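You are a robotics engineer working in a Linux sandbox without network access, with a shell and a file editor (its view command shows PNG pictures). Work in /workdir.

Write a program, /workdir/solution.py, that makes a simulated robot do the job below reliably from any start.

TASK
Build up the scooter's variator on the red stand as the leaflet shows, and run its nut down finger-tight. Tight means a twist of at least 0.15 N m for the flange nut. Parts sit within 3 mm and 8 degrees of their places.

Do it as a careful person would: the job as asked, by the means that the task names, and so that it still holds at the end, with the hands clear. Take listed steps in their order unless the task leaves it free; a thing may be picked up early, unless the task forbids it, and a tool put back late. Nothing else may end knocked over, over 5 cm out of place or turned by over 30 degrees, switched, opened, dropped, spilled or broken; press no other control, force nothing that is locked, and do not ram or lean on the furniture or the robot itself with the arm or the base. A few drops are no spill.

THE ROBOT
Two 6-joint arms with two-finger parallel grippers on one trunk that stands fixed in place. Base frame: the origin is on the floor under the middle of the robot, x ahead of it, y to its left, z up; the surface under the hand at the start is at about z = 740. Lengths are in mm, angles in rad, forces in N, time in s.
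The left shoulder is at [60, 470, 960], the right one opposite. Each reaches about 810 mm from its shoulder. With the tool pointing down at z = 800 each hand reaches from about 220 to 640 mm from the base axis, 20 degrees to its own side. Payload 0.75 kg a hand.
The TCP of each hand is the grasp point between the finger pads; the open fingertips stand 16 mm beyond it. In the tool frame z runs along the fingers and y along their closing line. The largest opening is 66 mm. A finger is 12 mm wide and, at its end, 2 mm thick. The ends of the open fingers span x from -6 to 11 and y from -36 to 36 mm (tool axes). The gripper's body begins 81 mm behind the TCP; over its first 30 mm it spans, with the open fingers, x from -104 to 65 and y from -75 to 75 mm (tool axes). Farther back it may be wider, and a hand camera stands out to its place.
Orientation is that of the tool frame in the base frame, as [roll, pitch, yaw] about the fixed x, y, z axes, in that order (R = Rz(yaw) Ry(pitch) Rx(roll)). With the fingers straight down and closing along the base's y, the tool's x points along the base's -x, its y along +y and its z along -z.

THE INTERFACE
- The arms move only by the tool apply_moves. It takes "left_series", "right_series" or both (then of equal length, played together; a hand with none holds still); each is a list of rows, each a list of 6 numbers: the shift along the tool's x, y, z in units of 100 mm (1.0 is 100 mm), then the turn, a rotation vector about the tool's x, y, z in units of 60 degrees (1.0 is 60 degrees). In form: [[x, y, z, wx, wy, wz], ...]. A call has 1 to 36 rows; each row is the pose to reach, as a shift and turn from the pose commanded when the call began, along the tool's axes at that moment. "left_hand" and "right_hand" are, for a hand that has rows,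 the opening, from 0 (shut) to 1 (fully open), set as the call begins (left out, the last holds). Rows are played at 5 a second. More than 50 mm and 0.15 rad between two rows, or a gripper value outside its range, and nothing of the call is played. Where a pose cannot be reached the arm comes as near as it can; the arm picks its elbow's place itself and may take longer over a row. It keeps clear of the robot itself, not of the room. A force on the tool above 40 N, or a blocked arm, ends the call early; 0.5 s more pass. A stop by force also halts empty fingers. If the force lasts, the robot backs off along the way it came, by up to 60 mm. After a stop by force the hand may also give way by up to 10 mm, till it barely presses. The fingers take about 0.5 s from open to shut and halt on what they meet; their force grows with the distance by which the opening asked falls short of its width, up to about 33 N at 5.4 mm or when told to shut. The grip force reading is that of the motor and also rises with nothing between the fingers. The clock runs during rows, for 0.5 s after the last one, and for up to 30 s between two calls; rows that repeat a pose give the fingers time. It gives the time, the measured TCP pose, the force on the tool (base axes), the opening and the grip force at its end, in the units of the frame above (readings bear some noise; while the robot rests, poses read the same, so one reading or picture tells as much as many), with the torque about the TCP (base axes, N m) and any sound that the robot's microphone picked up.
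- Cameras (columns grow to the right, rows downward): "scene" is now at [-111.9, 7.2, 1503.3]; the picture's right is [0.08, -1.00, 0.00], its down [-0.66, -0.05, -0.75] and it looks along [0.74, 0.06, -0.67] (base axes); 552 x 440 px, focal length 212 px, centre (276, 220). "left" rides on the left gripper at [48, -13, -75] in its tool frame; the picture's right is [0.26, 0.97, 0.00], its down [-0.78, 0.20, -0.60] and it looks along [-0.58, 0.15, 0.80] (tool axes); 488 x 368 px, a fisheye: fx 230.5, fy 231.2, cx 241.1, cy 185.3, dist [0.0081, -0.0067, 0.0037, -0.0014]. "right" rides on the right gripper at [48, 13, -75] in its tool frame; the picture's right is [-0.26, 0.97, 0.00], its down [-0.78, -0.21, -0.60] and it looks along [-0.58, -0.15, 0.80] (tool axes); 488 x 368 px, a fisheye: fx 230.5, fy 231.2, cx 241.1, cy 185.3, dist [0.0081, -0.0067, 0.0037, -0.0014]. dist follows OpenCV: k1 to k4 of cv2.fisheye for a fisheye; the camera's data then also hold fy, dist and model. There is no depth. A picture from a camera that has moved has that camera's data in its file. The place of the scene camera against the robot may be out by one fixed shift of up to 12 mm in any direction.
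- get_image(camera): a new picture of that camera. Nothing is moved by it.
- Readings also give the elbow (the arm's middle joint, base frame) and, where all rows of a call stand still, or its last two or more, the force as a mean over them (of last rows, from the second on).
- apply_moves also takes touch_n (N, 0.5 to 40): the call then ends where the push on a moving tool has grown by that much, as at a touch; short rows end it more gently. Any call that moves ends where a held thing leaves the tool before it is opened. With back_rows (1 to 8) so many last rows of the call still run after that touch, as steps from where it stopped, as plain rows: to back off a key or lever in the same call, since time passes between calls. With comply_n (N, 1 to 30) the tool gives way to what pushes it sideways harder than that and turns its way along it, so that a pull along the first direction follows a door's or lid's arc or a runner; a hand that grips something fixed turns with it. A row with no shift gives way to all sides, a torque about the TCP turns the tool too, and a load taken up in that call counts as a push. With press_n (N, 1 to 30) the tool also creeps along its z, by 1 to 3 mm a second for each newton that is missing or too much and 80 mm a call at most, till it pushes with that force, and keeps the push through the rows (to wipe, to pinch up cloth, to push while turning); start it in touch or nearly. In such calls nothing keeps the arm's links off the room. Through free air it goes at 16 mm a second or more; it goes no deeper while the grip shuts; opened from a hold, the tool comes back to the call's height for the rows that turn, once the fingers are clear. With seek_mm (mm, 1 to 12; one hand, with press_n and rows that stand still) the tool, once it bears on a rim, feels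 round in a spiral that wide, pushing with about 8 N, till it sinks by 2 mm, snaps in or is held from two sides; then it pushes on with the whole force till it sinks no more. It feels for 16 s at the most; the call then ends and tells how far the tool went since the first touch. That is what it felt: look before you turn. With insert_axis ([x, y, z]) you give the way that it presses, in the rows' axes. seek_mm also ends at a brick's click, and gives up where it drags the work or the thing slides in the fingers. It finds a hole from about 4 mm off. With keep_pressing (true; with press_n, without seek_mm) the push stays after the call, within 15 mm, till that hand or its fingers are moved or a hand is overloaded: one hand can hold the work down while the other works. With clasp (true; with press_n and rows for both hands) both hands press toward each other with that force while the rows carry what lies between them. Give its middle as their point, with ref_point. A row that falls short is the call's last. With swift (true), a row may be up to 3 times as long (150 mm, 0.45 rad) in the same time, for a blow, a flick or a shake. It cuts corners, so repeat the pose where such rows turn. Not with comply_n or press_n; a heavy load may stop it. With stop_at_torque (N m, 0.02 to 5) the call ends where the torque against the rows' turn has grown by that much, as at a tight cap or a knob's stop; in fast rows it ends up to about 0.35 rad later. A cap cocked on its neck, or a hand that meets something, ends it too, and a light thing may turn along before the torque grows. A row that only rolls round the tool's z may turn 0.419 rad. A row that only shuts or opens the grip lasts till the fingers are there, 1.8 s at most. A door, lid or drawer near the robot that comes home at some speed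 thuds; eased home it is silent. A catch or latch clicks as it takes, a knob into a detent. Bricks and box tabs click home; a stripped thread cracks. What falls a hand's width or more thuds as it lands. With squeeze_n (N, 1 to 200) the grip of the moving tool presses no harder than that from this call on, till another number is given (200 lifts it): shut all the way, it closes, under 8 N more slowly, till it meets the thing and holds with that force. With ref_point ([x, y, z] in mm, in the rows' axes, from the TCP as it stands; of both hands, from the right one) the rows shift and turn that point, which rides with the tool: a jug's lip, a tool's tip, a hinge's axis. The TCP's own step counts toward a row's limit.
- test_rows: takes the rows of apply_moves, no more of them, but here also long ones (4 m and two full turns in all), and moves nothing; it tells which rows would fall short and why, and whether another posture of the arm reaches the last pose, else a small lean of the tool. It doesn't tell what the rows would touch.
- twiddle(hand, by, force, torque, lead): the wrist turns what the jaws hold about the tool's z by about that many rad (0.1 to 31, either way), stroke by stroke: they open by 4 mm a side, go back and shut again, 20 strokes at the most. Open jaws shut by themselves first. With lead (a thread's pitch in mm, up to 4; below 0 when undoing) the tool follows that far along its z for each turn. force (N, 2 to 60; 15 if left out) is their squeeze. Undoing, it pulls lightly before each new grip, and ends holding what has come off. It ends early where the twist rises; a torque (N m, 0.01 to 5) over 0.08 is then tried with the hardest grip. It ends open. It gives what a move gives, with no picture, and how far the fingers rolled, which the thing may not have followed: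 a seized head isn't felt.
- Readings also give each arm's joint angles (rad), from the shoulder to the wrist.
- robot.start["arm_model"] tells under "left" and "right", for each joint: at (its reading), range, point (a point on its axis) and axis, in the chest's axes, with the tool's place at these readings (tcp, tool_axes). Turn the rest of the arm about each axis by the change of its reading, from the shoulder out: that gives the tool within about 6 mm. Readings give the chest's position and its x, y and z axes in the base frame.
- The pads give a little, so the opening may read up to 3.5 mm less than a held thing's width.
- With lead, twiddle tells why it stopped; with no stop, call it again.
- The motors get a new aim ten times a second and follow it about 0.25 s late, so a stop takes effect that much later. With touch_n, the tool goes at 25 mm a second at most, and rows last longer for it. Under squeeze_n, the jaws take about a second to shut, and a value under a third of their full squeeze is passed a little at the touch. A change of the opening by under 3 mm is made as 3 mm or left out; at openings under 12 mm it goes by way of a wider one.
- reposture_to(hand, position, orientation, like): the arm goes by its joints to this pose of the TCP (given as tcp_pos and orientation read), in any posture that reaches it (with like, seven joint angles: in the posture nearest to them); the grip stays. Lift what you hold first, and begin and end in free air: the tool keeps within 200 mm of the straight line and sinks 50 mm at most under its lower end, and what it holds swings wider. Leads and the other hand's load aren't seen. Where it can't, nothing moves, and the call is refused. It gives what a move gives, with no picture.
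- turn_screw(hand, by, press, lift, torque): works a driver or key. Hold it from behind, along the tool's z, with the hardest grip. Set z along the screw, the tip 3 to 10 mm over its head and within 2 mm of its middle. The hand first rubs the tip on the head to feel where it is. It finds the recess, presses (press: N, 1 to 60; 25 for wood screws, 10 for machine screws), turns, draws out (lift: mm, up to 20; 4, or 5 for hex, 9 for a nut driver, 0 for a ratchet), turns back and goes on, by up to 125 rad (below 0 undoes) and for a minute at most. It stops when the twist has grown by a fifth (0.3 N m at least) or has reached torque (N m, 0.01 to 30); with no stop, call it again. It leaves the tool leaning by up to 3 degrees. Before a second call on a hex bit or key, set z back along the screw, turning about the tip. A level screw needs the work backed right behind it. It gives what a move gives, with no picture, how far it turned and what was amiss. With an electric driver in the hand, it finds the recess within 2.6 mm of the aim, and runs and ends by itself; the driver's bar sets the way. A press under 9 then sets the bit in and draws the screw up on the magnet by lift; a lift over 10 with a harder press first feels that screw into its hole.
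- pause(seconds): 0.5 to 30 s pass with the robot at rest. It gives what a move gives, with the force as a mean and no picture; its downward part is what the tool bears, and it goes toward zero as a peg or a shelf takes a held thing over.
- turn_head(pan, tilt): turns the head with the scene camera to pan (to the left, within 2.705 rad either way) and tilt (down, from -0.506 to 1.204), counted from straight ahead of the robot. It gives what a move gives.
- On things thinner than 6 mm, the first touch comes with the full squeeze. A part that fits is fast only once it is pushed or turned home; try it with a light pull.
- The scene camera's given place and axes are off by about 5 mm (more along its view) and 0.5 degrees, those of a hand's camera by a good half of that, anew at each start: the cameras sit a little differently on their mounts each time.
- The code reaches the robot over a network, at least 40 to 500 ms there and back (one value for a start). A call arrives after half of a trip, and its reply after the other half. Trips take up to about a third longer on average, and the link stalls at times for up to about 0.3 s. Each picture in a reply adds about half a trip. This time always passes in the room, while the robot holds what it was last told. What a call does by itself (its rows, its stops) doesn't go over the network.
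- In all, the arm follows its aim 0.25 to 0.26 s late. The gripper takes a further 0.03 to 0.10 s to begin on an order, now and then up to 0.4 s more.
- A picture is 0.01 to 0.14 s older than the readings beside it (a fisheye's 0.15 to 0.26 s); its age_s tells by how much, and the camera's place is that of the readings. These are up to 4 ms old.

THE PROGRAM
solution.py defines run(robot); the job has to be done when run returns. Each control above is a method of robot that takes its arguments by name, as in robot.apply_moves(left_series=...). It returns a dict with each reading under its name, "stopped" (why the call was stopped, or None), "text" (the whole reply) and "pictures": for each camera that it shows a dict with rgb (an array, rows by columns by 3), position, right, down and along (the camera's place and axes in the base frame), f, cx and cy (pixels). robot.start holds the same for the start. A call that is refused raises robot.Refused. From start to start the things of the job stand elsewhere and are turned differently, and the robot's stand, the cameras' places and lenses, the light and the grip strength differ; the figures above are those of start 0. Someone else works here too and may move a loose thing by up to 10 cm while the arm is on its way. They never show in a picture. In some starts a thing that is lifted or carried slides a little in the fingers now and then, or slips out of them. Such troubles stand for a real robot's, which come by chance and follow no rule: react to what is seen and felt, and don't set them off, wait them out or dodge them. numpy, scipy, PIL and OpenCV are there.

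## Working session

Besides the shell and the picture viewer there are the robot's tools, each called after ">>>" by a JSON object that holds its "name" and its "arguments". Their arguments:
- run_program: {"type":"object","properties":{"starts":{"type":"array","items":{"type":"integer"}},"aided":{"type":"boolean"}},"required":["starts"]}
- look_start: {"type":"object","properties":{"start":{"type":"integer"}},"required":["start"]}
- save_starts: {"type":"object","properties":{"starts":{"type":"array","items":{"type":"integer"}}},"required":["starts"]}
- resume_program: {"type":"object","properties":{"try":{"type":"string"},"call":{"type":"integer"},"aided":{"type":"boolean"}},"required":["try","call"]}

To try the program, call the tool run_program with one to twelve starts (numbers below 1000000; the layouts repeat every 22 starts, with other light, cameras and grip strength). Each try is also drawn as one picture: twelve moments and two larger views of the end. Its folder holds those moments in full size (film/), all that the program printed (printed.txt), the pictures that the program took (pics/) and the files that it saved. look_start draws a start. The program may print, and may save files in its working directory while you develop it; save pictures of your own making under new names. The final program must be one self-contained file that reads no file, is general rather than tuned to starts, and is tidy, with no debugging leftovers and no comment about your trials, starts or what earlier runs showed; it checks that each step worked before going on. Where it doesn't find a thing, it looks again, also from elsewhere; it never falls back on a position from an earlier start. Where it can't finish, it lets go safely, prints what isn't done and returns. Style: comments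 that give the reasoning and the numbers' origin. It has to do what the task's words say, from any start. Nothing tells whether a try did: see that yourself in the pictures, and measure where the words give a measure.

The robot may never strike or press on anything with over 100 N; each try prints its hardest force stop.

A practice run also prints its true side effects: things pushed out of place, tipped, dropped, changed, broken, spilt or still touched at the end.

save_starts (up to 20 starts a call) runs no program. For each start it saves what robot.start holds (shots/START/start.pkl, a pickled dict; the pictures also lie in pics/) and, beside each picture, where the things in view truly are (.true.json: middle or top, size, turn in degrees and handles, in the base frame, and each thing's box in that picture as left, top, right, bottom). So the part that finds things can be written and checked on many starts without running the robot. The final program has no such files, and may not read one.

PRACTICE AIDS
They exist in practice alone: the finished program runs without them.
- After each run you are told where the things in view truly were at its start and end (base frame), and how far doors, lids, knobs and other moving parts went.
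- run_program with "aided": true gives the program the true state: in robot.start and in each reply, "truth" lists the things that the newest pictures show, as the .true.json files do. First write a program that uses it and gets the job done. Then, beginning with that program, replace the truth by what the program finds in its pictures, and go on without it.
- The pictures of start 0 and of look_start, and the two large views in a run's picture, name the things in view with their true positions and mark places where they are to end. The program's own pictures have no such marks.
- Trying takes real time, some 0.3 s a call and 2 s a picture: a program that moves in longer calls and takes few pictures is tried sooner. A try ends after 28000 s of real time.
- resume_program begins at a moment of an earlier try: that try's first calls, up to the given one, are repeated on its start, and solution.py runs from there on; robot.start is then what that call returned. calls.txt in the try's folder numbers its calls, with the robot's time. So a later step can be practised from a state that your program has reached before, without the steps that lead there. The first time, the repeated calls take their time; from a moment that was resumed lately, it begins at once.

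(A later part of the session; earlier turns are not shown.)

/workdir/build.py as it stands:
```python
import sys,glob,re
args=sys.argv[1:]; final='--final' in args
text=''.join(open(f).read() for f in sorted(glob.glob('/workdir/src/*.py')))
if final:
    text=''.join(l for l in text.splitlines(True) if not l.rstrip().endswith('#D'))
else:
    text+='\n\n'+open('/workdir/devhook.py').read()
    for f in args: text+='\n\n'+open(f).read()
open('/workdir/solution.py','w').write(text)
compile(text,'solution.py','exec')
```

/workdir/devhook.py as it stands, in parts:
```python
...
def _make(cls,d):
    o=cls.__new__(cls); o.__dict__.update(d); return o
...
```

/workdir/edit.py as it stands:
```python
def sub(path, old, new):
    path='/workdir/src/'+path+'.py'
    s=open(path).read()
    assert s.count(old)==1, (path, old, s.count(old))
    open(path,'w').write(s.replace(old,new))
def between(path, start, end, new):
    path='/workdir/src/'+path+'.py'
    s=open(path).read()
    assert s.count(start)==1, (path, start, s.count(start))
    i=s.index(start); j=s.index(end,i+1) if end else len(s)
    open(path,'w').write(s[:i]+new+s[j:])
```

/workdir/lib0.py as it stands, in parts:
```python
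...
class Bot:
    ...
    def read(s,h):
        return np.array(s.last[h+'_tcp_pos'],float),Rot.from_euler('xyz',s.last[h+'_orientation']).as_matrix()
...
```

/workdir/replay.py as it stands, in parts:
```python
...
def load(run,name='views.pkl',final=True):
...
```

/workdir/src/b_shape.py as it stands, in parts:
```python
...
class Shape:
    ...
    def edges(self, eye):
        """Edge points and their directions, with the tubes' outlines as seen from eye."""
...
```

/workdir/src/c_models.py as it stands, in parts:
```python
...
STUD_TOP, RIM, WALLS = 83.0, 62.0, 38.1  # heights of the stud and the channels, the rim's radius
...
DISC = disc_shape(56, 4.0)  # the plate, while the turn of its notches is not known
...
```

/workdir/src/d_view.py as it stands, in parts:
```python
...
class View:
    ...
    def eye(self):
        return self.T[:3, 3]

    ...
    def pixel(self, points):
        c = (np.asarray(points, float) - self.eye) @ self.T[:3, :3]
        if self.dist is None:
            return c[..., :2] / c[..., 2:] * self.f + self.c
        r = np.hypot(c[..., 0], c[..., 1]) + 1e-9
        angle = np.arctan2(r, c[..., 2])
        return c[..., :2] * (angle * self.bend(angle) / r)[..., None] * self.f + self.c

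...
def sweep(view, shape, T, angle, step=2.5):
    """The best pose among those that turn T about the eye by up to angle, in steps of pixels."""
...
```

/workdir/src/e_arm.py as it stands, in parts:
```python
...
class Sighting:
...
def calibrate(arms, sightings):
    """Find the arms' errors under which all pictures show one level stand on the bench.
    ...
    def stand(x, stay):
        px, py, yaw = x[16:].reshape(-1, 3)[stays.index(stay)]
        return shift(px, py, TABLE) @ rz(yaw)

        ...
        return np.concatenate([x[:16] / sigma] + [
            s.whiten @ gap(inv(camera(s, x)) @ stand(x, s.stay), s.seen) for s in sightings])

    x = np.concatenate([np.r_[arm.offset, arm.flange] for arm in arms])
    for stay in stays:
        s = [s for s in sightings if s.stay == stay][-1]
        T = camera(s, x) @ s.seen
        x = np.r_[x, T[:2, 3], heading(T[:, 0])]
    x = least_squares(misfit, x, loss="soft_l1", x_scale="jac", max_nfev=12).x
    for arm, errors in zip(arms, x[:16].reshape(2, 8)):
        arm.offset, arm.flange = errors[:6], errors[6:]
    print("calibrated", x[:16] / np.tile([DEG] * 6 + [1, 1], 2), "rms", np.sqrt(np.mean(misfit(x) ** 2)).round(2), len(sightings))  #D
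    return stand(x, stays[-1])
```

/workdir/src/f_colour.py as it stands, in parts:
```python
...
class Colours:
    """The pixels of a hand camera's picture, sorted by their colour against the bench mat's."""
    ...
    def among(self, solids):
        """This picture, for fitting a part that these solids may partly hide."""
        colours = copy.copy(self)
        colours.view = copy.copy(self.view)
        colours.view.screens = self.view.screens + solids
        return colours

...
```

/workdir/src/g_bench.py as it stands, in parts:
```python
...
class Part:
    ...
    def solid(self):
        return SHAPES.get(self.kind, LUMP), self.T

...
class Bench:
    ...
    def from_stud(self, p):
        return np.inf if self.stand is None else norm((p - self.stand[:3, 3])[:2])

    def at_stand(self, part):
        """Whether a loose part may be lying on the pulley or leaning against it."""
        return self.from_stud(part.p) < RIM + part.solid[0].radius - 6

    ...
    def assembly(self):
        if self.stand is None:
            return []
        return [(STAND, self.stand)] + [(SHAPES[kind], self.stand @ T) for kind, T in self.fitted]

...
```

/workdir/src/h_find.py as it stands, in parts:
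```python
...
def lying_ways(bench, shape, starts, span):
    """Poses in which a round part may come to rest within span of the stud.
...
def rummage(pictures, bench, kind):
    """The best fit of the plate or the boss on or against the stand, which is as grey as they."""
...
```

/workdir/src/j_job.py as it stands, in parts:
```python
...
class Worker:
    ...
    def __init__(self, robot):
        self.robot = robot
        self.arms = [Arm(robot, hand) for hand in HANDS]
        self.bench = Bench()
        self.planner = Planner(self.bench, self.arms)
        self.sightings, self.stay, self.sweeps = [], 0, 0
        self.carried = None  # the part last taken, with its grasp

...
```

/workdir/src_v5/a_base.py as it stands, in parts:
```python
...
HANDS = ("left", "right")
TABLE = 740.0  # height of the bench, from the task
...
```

>>> {"name": "run_program", "arguments": {"starts": [119,120,121,124], "aided": true}}

```text
start 119: the program ran to its end; ended at 160 s after 72 calls; force stops 0; side effects: none; picture: runs/029_start119/film.png
truly, at the start (base frame, mm): variator pulley middle [534.0, 74.0, 781.0], turned 3.0 degrees; steel boss middle [655.0, 278.0, 768.0], turned -151.0 degrees; ramp plate middle [510.0, -100.0, 763.0], turned -90.0 degrees; roller weight middle [588.0, 333.0, 759.0], turned -160.0 degrees; roller weight middle [419.0, -93.0, 747.0], turned 109.0 degrees; roller weight middle [415.0, 288.0, 747.0], turned -125.0 degrees; roller weight middle [636.0, -231.0, 759.0], turned -141.0 degrees; roller weight middle [629.0, 415.0, 759.0], turned -37.0 degrees; roller weight middle [435.0, -187.0, 759.0], turned -160.0 degrees; slide piece middle [445.0, 357.0, 758.0], turned -144.0 degrees; slide piece middle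 [421.0, 198.0, 750.0], turned -170.0 degrees; slide piece middle [550.0, 297.0, 758.0], turned 13.0 degrees; flange nut middle [536.0, -197.0, 755.0], turned -166.0 degrees; parts board middle [540.0, -135.0, 748.0], turned -90.0 degrees; parts board middle [545.0, 308.0, 748.0], turned -90.0 degrees
truly, at the end (base frame, mm): variator pulley middle [339.0, 26.0, 781.0], turned 8.0 degrees; steel boss middle [655.0, 278.0, 768.0], turned -151.0 degrees; ramp plate middle [510.0, -100.0, 763.0], turned -90.0 degrees; roller weight middle [588.0, 333.0, 759.0], turned -160.0 degrees; roller weight middle [419.0, -93.0, 747.0], turned 109.0 degrees; roller weight middle [629.0, 415.0, 759.0], turned -37.0 degrees; roller weight middle [435.0, -187.0, 759.0], turned -160.0 degrees; slide piece middle [550.0, 297.0, 758.0], turned 13.0 degrees; flange nut middle [536.0, -197.0, 755.0], turned -166.0 degrees; parts board middle [545.0, 308.0, 748.0], turned -90.0 degrees; leaflet middle [807.0, 43.0, 873.0], turned -85.0 degrees; duster middle [509.0, 557.0, 759.0], its own corners [[434.0, 616.0, 769.0], [487.0, 562.0, 741.0], [467.0, 499.0, 741.0], [581.0, 631.0, 741.0]], 28% lying open; parts board middle [540.0, -135.0, 748.0], turned -90.0 degrees
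.00 1.00 yaw 29.8] 0.67 0.59 [0.49, 0.49, 0.5, 0.56]
   plate [507.6 -102.5 764.5 | z 0.00 -0.00 1.00 yaw 29.8] 0.67 0.59 [0.49, 0.49, 0.5, 0.56]
   boss [658.9 270.0 760.3 | z 0.03 -0.02 1.00 yaw -0.1] 0.93 0.63 [0.11, 0.18, 0.36, 0.74]
   boss [655.2 272.6 767.5 | z 0.00 -0.00 1.00 yaw -0.1] 0.92 0.78 [0.6, 0.61, 0.65, 0.74]
[('plate', [508.0, -102.0, 765.0]), ('boss', [655.0, 273.0, 768.0]), ('yellow', [588.0, 328.0, 757.0]), ('yellow', [433.0, -189.0, 757.0]), ('yellow', [631.0, 413.0, 757.0]), ('yellow', [414.0, 285.0, 748.0]), ('yellow', [418.0, -94.0, 748.0]), ('yellow', [640.0, -239.0, 748.0]), ('yellow', [535.0, -202.0, 757.0]), ('green', [421.0, 196.0, 748.0]), ('green', [550.0, 291.0, 757.0]), ('green', [446.0, 352.0, 757.0])]
goal [335.  18.] [335.  50.] blocking []
drag left [335.  50.] lean 20
  stand in 18 left 0.82 777 (0.5 0.1 0.4 | 0.1 -0.1 0.0)
  drag behind [-2.8 -6.5 -0. ] [27.8, -8.6, -8.9] (-12.2 4.9 0.7 | 0.3 -1.0 2.0)
  drag behind [-4.9 -4.5 -0. ] [24.2, -5.5, -6.7] (-44.8 -0.9 1.2 | 0.7 -0.8 2.2)
  drag behind [-0.4  1.2 -0. ] [23.8, -6.2, -7.5] (-84.1 -10.3 1.5 | 0.3 -1.0 2.2)
  drag behind [-0.   2.6 -0. ] [20.8, -6.1, -7.3] (-119.3 -15.5 2.0 | 0.2 -0.9 1.8)
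  drag behind [-0.3  2.3 -0. ] [20.9, -7.2, -7.3] (-153.8 -18.9 2.3 | 0.0 -0.7 2.0)
  drag behind [ 0.7  3.2 -0. ] [20.8, -8.6, -5.4] (-199.1 -24.7 2.4 | -0.3 -0.8 2.0)
  stand in 19 left 0.82 766 (-0.0 -0.0 0.0 | -0.0 0.0 -0.0)
calibrated [ 0.8 -0.3  0.  -3.1 -0.   3.3 -0.1 -0.9 -0.8 -0.4  0.4  1.3  0.3 -1.8  0.4 -0.4] rms 0.71 11
goal [335.  18.] [335.  18.] blocking []
drag left [335.  18.] lean 0
  stand in 20 left 0.90 739 (-0.1 -0.9 -0.1 | 0.2 0.3 -0.0)
  drag behind [-5.9 -3.9  0. ] [-7.8, 30.4, 1.9] (5.6 -19.8 -3.1 | 1.8 0.1 0.9)
  stand in 21 left 0.83 729 (0.0 0.0 -0.0 | 0.0 -0.0 0.0)
calibrated [ 0.8 -0.3  0.1 -3.1 -0.1  3.3 -0.3 -0.8 -0.8 -0.4  0.5  1.3  0.3 -1.8  0.4 -0.5] rms 0.73 13
CHECKPOINT near call 70 cpu 21
Traceback (most recent call last):
  File "solution.py", line 2584, in run
    arm,grasp=w.fetch(kind)
              ~~~~~~~^^^^^^
  File "solution.py", line 2016, in fetch
    if not self.examine(part) or part.kind != kind:
           ~~~~~~~~~~~~^^^^^^
  File "solution.py", line 1866, in examine
    spots = [p for p in spots if norm(p - part.p) < size + 14] + [part.p] * (grey and strayed)
                                                                 ~~~~~~~~~^~~~~~~~~~~~~~~~~~~~
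TypeError: can't multiply sequence by non-int of type 'numpy.bool'

start 120: the program ran to its end; ended at 155 s after 62 calls; force stops 0; side effects: none; picture: runs/029_start120/film.png
truly, at the start (base frame, mm): variator pulley middle [491.0, 8.0, 781.0], turned -8.0 degrees; steel boss middle [474.0, 221.0, 768.0], turned -17.0 degrees; ramp plate middle [464.0, -177.0, 761.0], turned 149.0 degrees; roller weight middle [473.0, 109.0, 759.0], turned -63.0 degrees; roller weight middle [561.0, -255.0, 759.0], turned -90.0 degrees; roller weight middle [504.0, 274.0, 759.0], turned 77.0 degrees; roller weight middle [637.0, -109.0, 747.0], turned 23.0 degrees; roller weight middle [647.0, 263.0, 759.0], turned 135.0 degrees; roller weight middle [659.0, -276.0, 750.0], turned 89.0 degrees; slide piece middle [525.0, 181.0, 758.0], turned -75.0 degrees; slide piece middle [432.0, 289.0, 758.0], turned 110.0 degrees; slide piece middle [577.0, 340.0, 746.0], turned 35.0 degrees; flange nut middle [447.0, -320.0, 755.0], turned 20.0 degrees; parts board middle [540.0, -235.0, 748.0], turned -90.0 degrees; parts board middle [540.0, 215.0, 748.0], turned -90.0 degrees; leaflet middle [783.0, -47.0, 873.0], turned -89.0 degrees
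truly, at the end (base frame, mm): variator pulley middle [335.0, 22.0, 781.0], turned -23.0 degrees; steel boss middle [474.0, 221.0, 768.0], turned -17.0 degrees; ramp plate middle [464.0, -177.0, 761.0], turned 149.0 degrees; roller weight middle [473.0, 109.0, 759.0], turned -63.0 degrees; roller weight middle [504.0, 274.0, 759.0], turned 77.0 degrees; roller weight middle [637.0, -109.0, 747.0], turned 23.0 degrees; roller weight middle [647.0, 263.0, 759.0], turned 135.0 degrees; slide piece middle [525.0, 181.0, 758.0], turned -75.0 degrees; slide piece middle [432.0, 289.0, 758.0], turned 110.0 degrees; slide piece middle [577.0, 340.0, 746.0], turned 35.0 degrees; flange nut middle [447.0, -320.0, 755.0], turned 20.0 degrees; parts board middle [540.0, 215.0, 748.0], turned -90.0 degrees; duster middle [509.0, 457.0, 759.0], its own corners [[434.0, 516.0, 769.0], [487.0, 462.0, 741.0], [467.0, 399.0, 741.0], [581.0, 531.0, 741.0]], 28% lying open; parts board middle [540.0, -235.0, 748.0], turned -90.0 degrees; leaflet middle [783.0, -47.0, 873.0], turned -89.0 degrees
0.5 0.1)
  stand in 4 left 0.80 546 (0.1 -1.0 -0.3 | -0.1 -0.2 0.1)
  stand in 9 right 0.84 599 (-1.2 -0.6 -0.7 | 0.0 -0.2 -0.0)
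  stand in 10 right 0.76 432 (-1.4 1.1 -2.4 | -0.5 1.1 0.5)
calibrated [ 0.7 -0.2 -0.  -2.7 -0.3 -2.6 -0.4  1.2 -0.9 -0.3  0.3  1.3  0.9  0.2 -0.5  0.6] rms 1.02 10
leaflet 1.0 691.5243872185085 -282.130820729375 157.93257293934138
   plate [462.9 -179.6 763.0 | z -0.14 0.02 0.99 yaw -91.1] 0.81 0.63 [0.37, 0.38, 0.43, 0.48, 0.48, 0.53]
   plate [462.9 -179.6 762.9 | z -0.15 0.02 0.99 yaw 29.3] 0.81 0.64 [0.37, 0.38, 0.42, 0.48, 0.49, 0.53]
   boss [474.7 219.6 767.8 | z -0.02 0.01 1.00 yaw 1.2] 0.69 0.69 [0.5, 0.57, 0.61, 0.65, 0.7, 0.71]
   boss [475.8 210.7 759.9 | z 0.40 -0.92 0.02 yaw 46.6] 0.41 0.38 [0.22, 0.25, 0.25, 0.26, 0.26, 0.54]
[('plate', [463.0, -180.0, 763.0]), ('boss', [475.0, 220.0, 768.0]), ('yellow', [475.0, 109.0, 757.0]), ('yellow', [636.0, -113.0, 748.0]), ('yellow', [558.0, -258.0, 757.0]), ('yellow', [442.0, -324.0, 757.0]), ('yellow', [658.0, -280.0, 748.0]), ('yellow', [650.0, 264.0, 757.0]), ('yellow', [508.0, 274.0, 757.0]), ('green', [578.0, 338.0, 748.0]), ('green', [434.0, 284.0, 757.0]), ('green', [529.0, 179.0, 757.0])]
goal [335.  18.] [335.  18.] blocking []
drag right [335.  18.] lean 25
  stand in 18 right 0.80 779 (0.4 0.8 0.1 | -0.0 -0.2 0.1)
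  drag behind [-4.2  7.2 -0. ] [28.5, 14.9, -8.0] (-10.8 -6.1 0.8 | -0.3 -0.8 -2.4)
  drag behind [-6.   5.4 -0. ] [23.4, 8.0, -7.5] (-43.8 -1.6 1.3 | -0.3 -0.9 -2.7)
  drag behind [-1.5 -0.2 -0. ] [23.7, 9.3, -6.3] (-83.3 6.7 1.3 | -0.5 -1.1 -2.7)
  drag behind [-0.2 -3.4 -0. ] [22.0, 7.4, -6.4] (-119.4 12.5 1.9 | -0.1 -0.7 -2.7)
  drag behind [-0.3 -3.6 -0. ] [20.8, 10.1, -7.0] (-156.7 15.6 2.0 | -0.0 -0.5 -2.7)
  stand in 19 right 0.84 730 (-0.0 -0.0 0.0 | -0.0 0.0 0.0)
calibrated [ 0.7 -0.2 -0.  -2.7 -0.3 -2.6 -0.4  1.2 -0.9 -0.2  0.4  1.3  0.8  0.2 -0.6  0.9] rms 0.98 12
CHECKPOINT near call 59 cpu 24
Traceback (most recent call last):
  File "solution.py", line 2584, in run
    arm,grasp=w.fetch(kind)
              ~~~~~~~^^^^^^
  File "solution.py", line 2016, in fetch
    if not self.examine(part) or part.kind != kind:
           ~~~~~~~~~~~~^^^^^^
  File "solution.py", line 1866, in examine
    spots = [p for p in spots if norm(p - part.p) < size + 14] + [part.p] * (grey and strayed)
                                                                 ~~~~~~~~~^~~~~~~~~~~~~~~~~~~~
TypeError: can't multiply sequence by non-int of type 'numpy.bool'

start 121: the program ran to its end; ended at 202 s after 83 calls; force stops 0; side effects: none; picture: runs/029_start121/film.png
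truly, at the start (base frame, mm): variator pulley middle [560.0, -17.0, 781.0], turned -112.0 degrees; steel boss middle [511.0, 164.0, 768.0], turned 63.0 degrees; ramp plate middle [492.0, -211.0, 763.0], turned -4.0 degrees; roller weight middle [604.0, 226.0, 759.0], turned 87.0 degrees; roller weight middle [581.0, -247.0, 759.0], turned -32.0 degrees; roller weight middle [660.0, 304.0, 747.0], turned -114.0 degrees; roller weight middle [623.0, -332.0, 759.0], turned 33.0 degrees; roller weight middle [452.0, 55.0, 750.0], turned 20.0 degrees; roller weight middle [679.0, -146.0, 750.0], turned 97.0 degrees; slide piece middle [465.0, 162.0, 758.0], turned 54.0 degrees; slide piece middle [510.0, 344.0, 746.0], turned -17.0 degrees; slide piece middle [572.0, 218.0, 758.0], turned 12.0 degrees; flange nut middle [627.0, -268.0, 755.0], turned 128.0 degrees; parts board middle [543.0, 218.0, 748.0], turned -82.0 degrees; parts board middle [531.0, -237.0, 748.0], turned -95.0 degrees; duster middle [509.0, 457.0, 759.0], its own corners [[434.0, 515.0, 769.0], [487.0, 462.0, 741.0], [467.0, 399.0, 741.0], [581.0, 530.0, 741.0]], 28% lying open
truly, at the end (base frame, mm): variator pulley middle [337.0, 18.0, 781.0], turned -115.0 degrees; steel boss middle [511.0, 164.0, 768.0], turned 63.0 degrees; ramp plate middle [492.0, -211.0, 763.0], turned -4.0 degrees; roller weight middle [604.0, 226.0, 759.0], turned 87.0 degrees; roller weight middle [581.0, -247.0, 759.0], turned -32.0 degrees; roller weight middle [660.0, 304.0, 747.0], turned -114.0 degrees; roller weight middle [623.0, -332.0, 759.0], turned 33.0 degrees; roller weight middle [336.0, 266.0, 750.0], turned 60.0 degrees; slide piece middle [465.0, 162.0, 758.0], turned 54.0 degrees; slide piece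 middle [510.0, 344.0, 746.0], turned -17.0 degrees; slide piece middle [572.0, 218.0, 758.0], turned 12.0 degrees; flange nut middle [627.0, -268.0, 755.0], turned 128.0 degrees; parts board middle [543.0, 218.0, 748.0], turned -82.0 degrees; leaflet middle [805.0, 94.0, 873.0], turned -85.0 degrees; duster middle [509.0, 457.0, 759.0], its own corners [[434.0, 515.0, 769.0], [487.0, 462.0, 741.0], [467.0, 399.0, 741.0], [581.0, 530.0, 741.0]], 28% lying open; parts board middle [531.0, -237.0, 748.0], turned -95.0 degrees
 764.0]), ('boss', [512.0, 167.0, 768.0]), ('yellow', [605.0, 230.0, 757.0]), ('yellow', [581.0, -245.0, 757.0]), ('yellow', [625.0, -330.0, 757.0]), ('yellow', [659.0, 307.0, 748.0]), ('yellow', [627.0, -267.0, 757.0]), ('yellow', [682.0, -143.0, 748.0]), ('yellow', [448.0, 62.0, 748.0]), ('green', [572.0, 224.0, 757.0]), ('green', [467.0, 165.0, 757.0]), ('green', [509.0, 347.0, 748.0])]
goal [335.  18.] [335.  18.] blocking [(None, array([448.,  62., 748.]))]
  examine 18 [('roller', '0.77', '[451.3 57.9 750.0 | z 0.32 -0.95 0.04 yaw 105.4]'), ('roller', '0.50', '[450.7 58.0 750.8 | z -0.96 -0.28 0.03 yaw 4.3]')]
plan roller cost 65 ('left', 20, 'lean 2', 32, False, '')
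  pre-grasp 19 0.77 (0.5 -0.5 0.0 | -0.4 -0.1 1.2)
  at grasp (0.1 -0.4 -0.3 | 0.0 0.2 0.2)
  hold 20 w 18.5 0.93 0.96 80 (1.1 -0.1 -1.7 | -0.0 2.9 -0.0)
  hold 21 w 18.5 0.94 0.98 80 (-0.1 0.0 0.2 | -0.0 -0.1 -0.0)
   press 2 (-0.4 0.0 -2.8 | -0.0 0.0 0.0) [0.5, 0.2, 9.0]
  laid [334.9 269.4 750.4 | z 0.87 -0.50 0.00 yaw 60.2] foot 740.4 lean 3
goal [335.  18.] [335.  18.] blocking []
drag right [335.  18.] lean 50
  stand in 22 right 0.85 688 (0.1 -0.3 0.8 | -0.2 0.1 0.3)
  drag behind [-2.9  6.4 -0. ] [26.3, 9.3, -10.4] (-12.0 -4.3 0.5 | -0.2 -0.3 -2.7)
  drag behind [-8.5  8.4 -0. ] [18.6, -1.1, -9.9] (-41.0 -1.2 0.5 | -0.4 -0.3 -3.8)
  drag behind [-2.6  1.4 -0. ] [20.5, -0.5, -9.9] (-81.5 10.7 0.2 | -0.5 -0.2 -4.0)
  drag behind [-1.5 -2.4 -0. ] [22.0, 2.2, -8.9] (-117.3 19.5 0.2 | -0.2 -0.3 -3.9)
  drag behind [-0.1 -2.1 -0. ] [20.0, 1.3, -9.4] (-153.3 24.2 0.4 | -0.4 -0.1 -3.6)
  drag behind [ 0.6 -2.7 -0. ] [18.1, 1.9, -7.7] (-188.6 29.7 0.2 | -0.5 -0.1 -3.7)
  drag behind [-1.1 -1.9 -0. ] [17.7, 2.3, -8.4] (-223.1 34.2 0.5 | -0.5 -0.0 -4.1)
  stand in 23 right 0.88 743 (0.0 0.0 -0.0 | 0.0 -0.0 0.0)
calibrated [-0.9  0.2 -0.1  3.2  0.3 -2.9 -0.4  0.7 -0.3 -0.1 -0.1  1.7 -0.3 -0.8 -0.  -0.4] rms 0.76 11
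CHECKPOINT near call 80 cpu 22
Traceback (most recent call last):
  File "solution.py", line 2584, in run
    arm,grasp=w.fetch(kind)
              ~~~~~~~^^^^^^
  File "solution.py", line 2016, in fetch
    if not self.examine(part) or part.kind != kind:
           ~~~~~~~~~~~~^^^^^^
  File "solution.py", line 1866, in examine
    spots = [p for p in spots if norm(p - part.p) < size + 14] + [part.p] * (grey and strayed)
                                                                 ~~~~~~~~~^~~~~~~~~~~~~~~~~~~~
TypeError: can't multiply sequence by non-int of type 'numpy.bool'

start 124: the program ran to its end; ended at 154 s after 62 calls; force stops 0; side effects: none; picture: runs/029_start124/film.png
truly, at the start (base frame, mm): variator pulley middle [563.0, 30.0, 781.0], turned 120.0 degrees; steel boss middle [636.0, 199.0, 768.0], turned 30.0 degrees; ramp plate middle [511.0, -156.0, 763.0], turned -92.0 degrees; roller weight middle [649.0, 392.0, 747.0], turned -10.0 degrees; roller weight middle [625.0, -156.0, 759.0], turned 52.0 degrees; roller weight middle [473.0, 327.0, 759.0], turned 76.0 degrees; roller weight middle [431.0, -248.0, 759.0], turned 171.0 degrees; roller weight middle [665.0, 156.0, 750.0], turned -93.0 degrees; slide piece middle [533.0, 229.0, 758.0], turned 70.0 degrees; slide piece middle [571.0, 331.0, 758.0], turned 3.0 degrees; slide piece middle [507.0, 339.0, 758.0], turned 28.0 degrees; flange nut middle [549.0, -283.0, 755.0], turned -6.0 degrees; parts board middle [540.0, 265.0, 748.0], turned -90.0 degrees; parts board middle [540.0, -192.0, 748.0], turned -92.0 degrees
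truly, at the end (base frame, mm): variator pulley middle [338.0, 21.0, 781.0], turned 129.0 degrees; steel boss middle [636.0, 199.0, 768.0], turned 30.0 degrees; ramp plate middle [511.0, -156.0, 763.0], turned -92.0 degrees; roller weight middle [649.0, 392.0, 747.0], turned -10.0 degrees; roller weight middle [625.0, -156.0, 759.0], turned 52.0 degrees; roller weight middle [665.0, 156.0, 750.0], turned -93.0 degrees; slide piece middle [571.0, 331.0, 758.0], turned 3.0 degrees; parts board middle [540.0, 265.0, 748.0], turned -90.0 degrees; leaflet middle [813.0, -34.0, 873.0], turned -86.0 degrees; duster middle [509.0, 507.0, 759.0], its own corners [[434.0, 565.0, 769.0], [487.0, 512.0, 741.0], [467.0, 449.0, 741.0], [581.0, 580.0, 741.0]], 28% lying open; parts board middle [540.0, -192.0, 748.0], turned -92.0 degrees
ted [-1.2  0.1 -0.1  4.   0.7 -0.4  0.8 -0.4  0.5  0.1 -0.  -1.9 -0.1  1.9 -0.8  6.1] rms 1.22 9
leaflet 4.0 717.8668582001427 -311.0533069795744 130.312501775525
   plate [508.9 -152.8 762.5 | z 0.00 0.00 1.00 yaw 28.1] 0.75 0.60 [0.32, 0.41, 0.43, 0.43, 0.47, 0.57]
   plate [508.9 -152.8 762.5 | z 0.00 0.00 1.00 yaw 28.1] 0.75 0.60 [0.32, 0.41, 0.43, 0.43, 0.47, 0.57]
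   boss [639.5 204.5 759.3 | z 0.03 0.02 1.00 yaw 0.8] 0.74 0.67 [0.44, 0.5, 0.51, 0.58, 0.58, 0.6, 0.63]
   boss [635.0 202.4 767.5 | z -0.02 0.00 1.00 yaw 1.2] 0.64 0.62 [0.54, 0.57, 0.58, 0.58, 0.6, 0.62, 0.62]
[('plate', [509.0, -153.0, 763.0]), ('boss', [639.0, 204.0, 759.0]), ('yellow', [549.0, -281.0, 757.0]), ('yellow', [626.0, -153.0, 757.0]), ('yellow', [430.0, -246.0, 757.0]), ('yellow', [472.0, 329.0, 757.0]), ('yellow', [646.0, 395.0, 748.0]), ('yellow', [666.0, 159.0, 748.0]), ('yellow', [504.0, -325.0, 748.0]), ('yellow', [508.0, 342.0, 757.0]), ('green', [569.0, 333.0, 757.0]), ('green', [531.0, 229.0, 757.0]), ('green', [506.0, 345.0, 757.0])]
goal [335.  18.] [335.  26.] blocking []
drag left [335.  26.] lean 45
  stand in 18 left 0.79 698 (-0.4 0.2 0.9 | 0.2 0.3 0.2)
  drag behind [-2.1 -7.5 -0. ] [28.8, -9.4, -8.6] (-12.9 7.0 0.4 | 0.0 -0.3 2.1)
  drag behind [-7.7 -8.2 -0. ] [26.8, -2.7, -8.9] (-42.3 6.6 0.3 | -0.1 -0.3 3.2)
  drag behind [-2.2 -0.2 -0. ] [23.4, -2.7, -9.0] (-82.7 -2.5 0.6 | 0.2 -0.3 3.3)
  drag behind [-0.1  2.6 -0. ] [23.4, -3.2, -9.1] (-119.9 -6.4 0.3 | 0.0 -0.5 3.4)
  drag behind [ 0.9  2.4 -0. ] [21.6, -4.9, -9.9] (-155.8 -7.3 0.3 | 0.1 -0.3 3.2)
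  drag behind [-0.3  2.9 -0. ] [19.5, -3.4, -7.8] (-189.6 -8.9 0.6 | 0.3 -0.2 3.3)
  drag behind [-0.6  1.9 -0. ] [20.1, -4.0, -9.3] (-225.9 -9.0 0.3 | 0.0 -0.3 3.3)
  stand in 19 left 0.80 715 (0.0 -0.0 -0.0 | -0.0 -0.0 -0.0)
calibrated [-1.3  0.3 -0.4  4.   0.8 -0.3  0.8 -0.6  1.   0.1 -0.  -2.4 -0.1  2.6  0.6  1.1] rms 0.86 11
CHECKPOINT near call 60 cpu 20
Traceback (most recent call last):
  File "solution.py", line 2584, in run
    arm,grasp=w.fetch(kind)
              ~~~~~~~^^^^^^
  File "solution.py", line 2016, in fetch
    if not self.examine(part) or part.kind != kind:
           ~~~~~~~~~~~~^^^^^^
  File "solution.py", line 1866, in examine
    spots = [p for p in spots if norm(p - part.p) < size + 14] + [part.p] * (grey and strayed)
                                                                 ~~~~~~~~~^~~~~~~~~~~~~~~~~~~~
TypeError: can't multiply sequence by non-int of type 'numpy.bool'
```

```bash
cd /workdir && python3 - <<'E'
exec(open('edit.py').read())
sub('g_bench','return self.from_stud(part.p) < RIM + part.solid[0].radius - 6','return bool(self.from_stud(part.p) < RIM + part.solid[0].radius - 6)')
E
sed -n 1,26p runs/029_start124/printed.txt | cut -c1-220; python3 build.py exp/e31.py
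cat > t49.py <<'E'
exec(open('/workdir/replay.py').read())
arms,V=load('029_start124')
st=pickle.load(open('runs/029_start124/near.ck','rb'))
b=Bench(); b.stand=st['bench']['stand']; b.heights=st['bench']['heights']
for kind in 'plate','boss':
    t=time.time(); fit=rummage([Colours(V[-1])]*2,b,kind); print(time.time()-t)
P=lying_ways(b,DISC,[np.eye(4)],RIM+65)
A=np.array([[b.from_stud(T[:3,3]),T[2,3]-TABLE,np.degrees(np.arccos(T[2,2]))] for T in P]); A=A[np.argsort(A[:,0])]; print(A[::12].round(0).T)
E
python3 t49.py
```

```text
left fingers [ 1.3 -0.8  2.7  0.1  0.1 -0.1] [np.float32(0.98), np.float32(0.99), np.float32(0.99), np.float32(0.94), np.float32(0.99), np.float32(0.97)]
right fingers [-3.6  2.1  7.4  0.1  0.2  0.1] [np.float32(0.99), np.float32(1.0), np.float32(1.0), np.float32(0.99), np.float32(0.96), np.float32(0.98)]
discover [(np.float32(0.24), '[525.9 162.2 764.9 | z -0.00 -0.02 1.00 yaw 95.1]'), (np.float32(0.18), '[566.2 16.0 729.7 | z 0.11 0.06 0.99 yaw 112.2]'), (np.float32(0.83), '[560.8 20.0 748.0 | z 0.03 0.07 1.00 yaw 121.0
  stand in 12 left 0.77 725 (-0.5 -5.4 -5.9 | -2.9 2.8 -1.1)
  stand in 13 left 0.75 840 (7.2 -3.3 3.2 | -3.6 1.8 0.5)
  stand in 14 left 0.78 821 (11.4 -8.2 12.5 | -4.0 1.2 0.5)
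  stand in 15 right 0.84 800 (10.5 -2.3 3.4 | 1.1 0.1 -1.2)
  stand in 16 right 0.81 760 (7.5 -3.4 1.2 | 0.6 0.8 -0.8)
  stand in 17 right 0.83 759 (5.4 -3.6 -0.2 | 0.3 1.3 -0.4)
marks [ 3.6 -0.5  1.5  1.2  1.6 -0.5]
calibrated [-0.6  0.2  0.1  3.   0.1 -0.  -1.6 -4.8  0.1  0.   0.  -0.6  0.1 -0.1 -0.8  1.9] rms 2.57 6
  stand in 12 left 0.77 725 (1.7 0.5 -2.9 | -0.6 0.8 -0.9)
  stand in 13 left 0.75 840 (-0.8 1.0 0.2 | -1.2 0.3 -0.3)
  stand in 14 left 0.78 821 (-1.9 3.0 2.1 | -1.3 0.3 0.2)
  stand in 15 right 0.84 800 (1.2 0.5 2.6 | 0.5 -0.2 -0.2)
  stand in 16 right 0.81 760 (-0.7 -0.5 0.9 | 0.1 0.5 0.2)
  stand in 17 right 0.83 759 (-1.9 -0.7 -0.2 | -0.2 1.0 0.5)
  stand in 3 left 0.83 804 (-0.2 -2.2 -0.3 | -1.3 0.2 -0.7)
  stand in 4 left 0.75 889 (-0.8 -2.4 -2.9 | -1.3 0.5 -0.8)
  stand in 9 right 0.87 877 (-8.1 2.2 2.5 | 1.0 0.9 0.9)
calibrated [-1.2  0.1 -0.1  4.   0.7 -0.4  0.8 -0.4  0.5  0.1 -0.  -1.9 -0.1  1.9 -0.8  6.1] rms 1.22 9
leaflet 4.0 717.8668582001427 -311.0533069795744 130.312501775525
   plate [508.9 -152.8 762.5 | z 0.00 0.00 1.00 yaw 28.1] 0.75 0.60 [0.32, 0.41, 0.43, 0.43, 0.47, 0.57]
   plate [508.9 -152.8 762.5 | z 0.00 0.00 1.00 yaw 28.1] 0.75 0.60 [0.32, 0.41, 0.43, 0.43, 0.47, 0.57]
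   boss [639.5 204.5 759.3 | z 0.03 0.02 1.00 yaw 0.8] 0.74 0.67 [0.44, 0.5, 0.51, 0.58, 0.58, 0.6, 0.63]
   boss [635.0 202.4 767.5 | z -0.02 0.00 1.00 yaw 1.2] 0.64 0.62 [0.54, 0.57, 0.58, 0.58, 0.6, 0.62, 0.62]
  rummage [('0.00', '[214.8 -14.2 762.1 | z -0.06 -0.05 1.00 yaw -0.2]'), ('0.00', '[214.8 -3.2 762.1 | z -0.08 -0.03 1.00 yaw 0.7]'), ('0.00', '[214.7 7.7 762.3 | z -0.09 -0.00 1.00 yaw 0.8]')]
5.326603412628174
  rummage [('0.00', '[247.8 -13.7 768.5 | z 0.02 0.02 1.00 yaw 0.5]'), ('0.00', '[247.6 -13.7 759.9 | z -1.00 -0.01 0.02 yaw 43.8]'), ('0.00', '[247.6 -13.7 759.9 | z -0.80 -0.59 0.02 yaw 43.8]')]
7.732224702835083
[[  0.  22.  31.  35.  44.  47.  55.  56.  59.  64.  67.  70.  74.  78.  79.  84.  86.  89.  91.  94.  95.  99. 101. 101. 104. 108. 110. 111. 113. 115. 118. 119. 121. 123. 125. 125.]
 [ 88.  83.  77.  74.  71.  71.  66.  65.  65.  61.  60.  54.  50.  47.  46.  44.  43.  40.  40.  39.  40.  38.  36.  37.  36.  36.  34.  34.  34.  30.  22.  26.  14.  13.  13.  13.]
 [ 11.  26.  25.  25.  25.  26.  25.  26.  25.  21.  28.  62.  56.  49.  48.  44.  42.  39.  39.  37.  38.  35.  33.  35.  33.  32.  31.  30.  30.  26.  15.  11.   7.   6.   6.   6.]]
```

```bash
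cd /workdir && cat > t49.py <<'E'
exec(open('/workdir/replay.py').read())
arms,V=load('029_start124')
st=pickle.load(open('runs/029_start124/near.ck','rb'))
b=Bench(); b.stand=st['bench']['stand']; b.heights=st['bench']['heights']
print(len(V),b.stand[:3,3],V[-1].eye,V[-1].pixel(b.stand[:3,3]), V[-1].index)
P=lying_ways(b,DISC,[np.eye(4)],RIM+65)
v=Colours(V[-1]).among(b.assembly()).view
print([len(v.edges(DISC,T)[0]) for T in P[::20]], [round(sweep(v,DISC,T,0.03,2)[1],2) for T in P[::20]])
S=[_make(Sighting,dict(d,arm=arms[d['arm']])) for d in st['sightings']]
A=[arms[h] for h in HANDS]
_ls=least_squares
for name in 'old','new':
    def least_squares(f,x,**k):
        if name=='new':
            x=_ls(f,x,method='lm',max_nfev=6*len(x)).x
        r=_ls(f,x,**k); print(name,r.nfev,r.status); return r
    for n in 6,9,11:
        for a in A: a.offset=np.zeros(6); a.flange=np.zeros(2)
        t=time.time(); calibrate(A,S[:n]); print('%.1f s'%(time.time()-t))
E
python3 t49.py
```

```text
21 [335.84  23.75 740.  ] [560.79 229.45 881.6 ] [-27.42 -85.9 ] 20
[0, 0, 0, 0, 0, 0, 0, 0, 0, 0, 0, 0, 0, 0, 0, 0, 0, 0, 0, 0, 0, 0] [np.float64(0.0), np.float64(0.0), np.float64(0.0), np.float64(0.0), np.float64(0.0), np.float64(0.0), np.float64(0.0), np.float64(0.0), np.float64(0.0), np.float64(0.0), np.float64(0.0), np.float64(0.0), np.float64(0.0), np.float64(0.0), np.float64(0.0), np.float64(0.0), np.float64(0.0), np.float64(0.0), np.float64(0.0), np.float64(0.0), np.float64(0.0), np.float64(0.0)]
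old 12 0
calibrated [-1.05  0.24 -0.04  3.84  0.26 -0.13 -1.05 -0.73  0.26  0.13  0.03 -1.52 -0.15  1.18 -1.05  5.02] rms 1.48 6
0.1 s
old 12 0
calibrated [-0.13  0.12  0.18  2.33  0.36  0.37  0.96 -4.82  0.35  0.19  0.03 -0.85  0.06  0.2  -0.65  3.7 ] rms 4.05 9
0.2 s
old 12 0
calibrated [-0.08  0.15  0.    1.38  0.07 -0.18 -0.98 -0.81  0.04  0.05  0.05 -0.5  -0.02 -1.11 -0.97  0.47] rms 6.68 11
0.2 s
new 5 2
calibrated [-1.34  0.17 -0.22  4.17  0.81 -0.39  1.22  0.12  1.17  0.2  -0.06 -2.58 -0.28  2.91  0.1   0.37] rms 0.83 6
0.1 s
new 4 2
calibrated [-1.37  0.19 -0.34  4.16  0.9  -0.49  1.45  0.04  1.05  0.12 -0.07 -2.42 -0.15  2.65  0.56  1.23] rms 0.87 9
0.2 s
new 4 2
calibrated [-1.28  0.31 -0.43  4.04  0.83 -0.33  0.82 -0.57  1.    0.11 -0.05 -2.42 -0.15  2.64  0.61  1.13] rms 0.86 11
0.2 s
```

```bash
cd /workdir && python3 - <<'E'
exec(open('edit.py').read())
sub('e_arm','''    x = least_squares(misfit, x, loss="soft_l1", x_scale="jac", max_nfev=12).x
''','''    x = least_squares(misfit, x, method="lm", max_nfev=6 * len(x)).x
    x = least_squares(misfit, x, loss="soft_l1", x_scale="jac", max_nfev=15).x  # less for outliers
''')
E
python3 build.py exp/e31.py
```

```text
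(no output)
```

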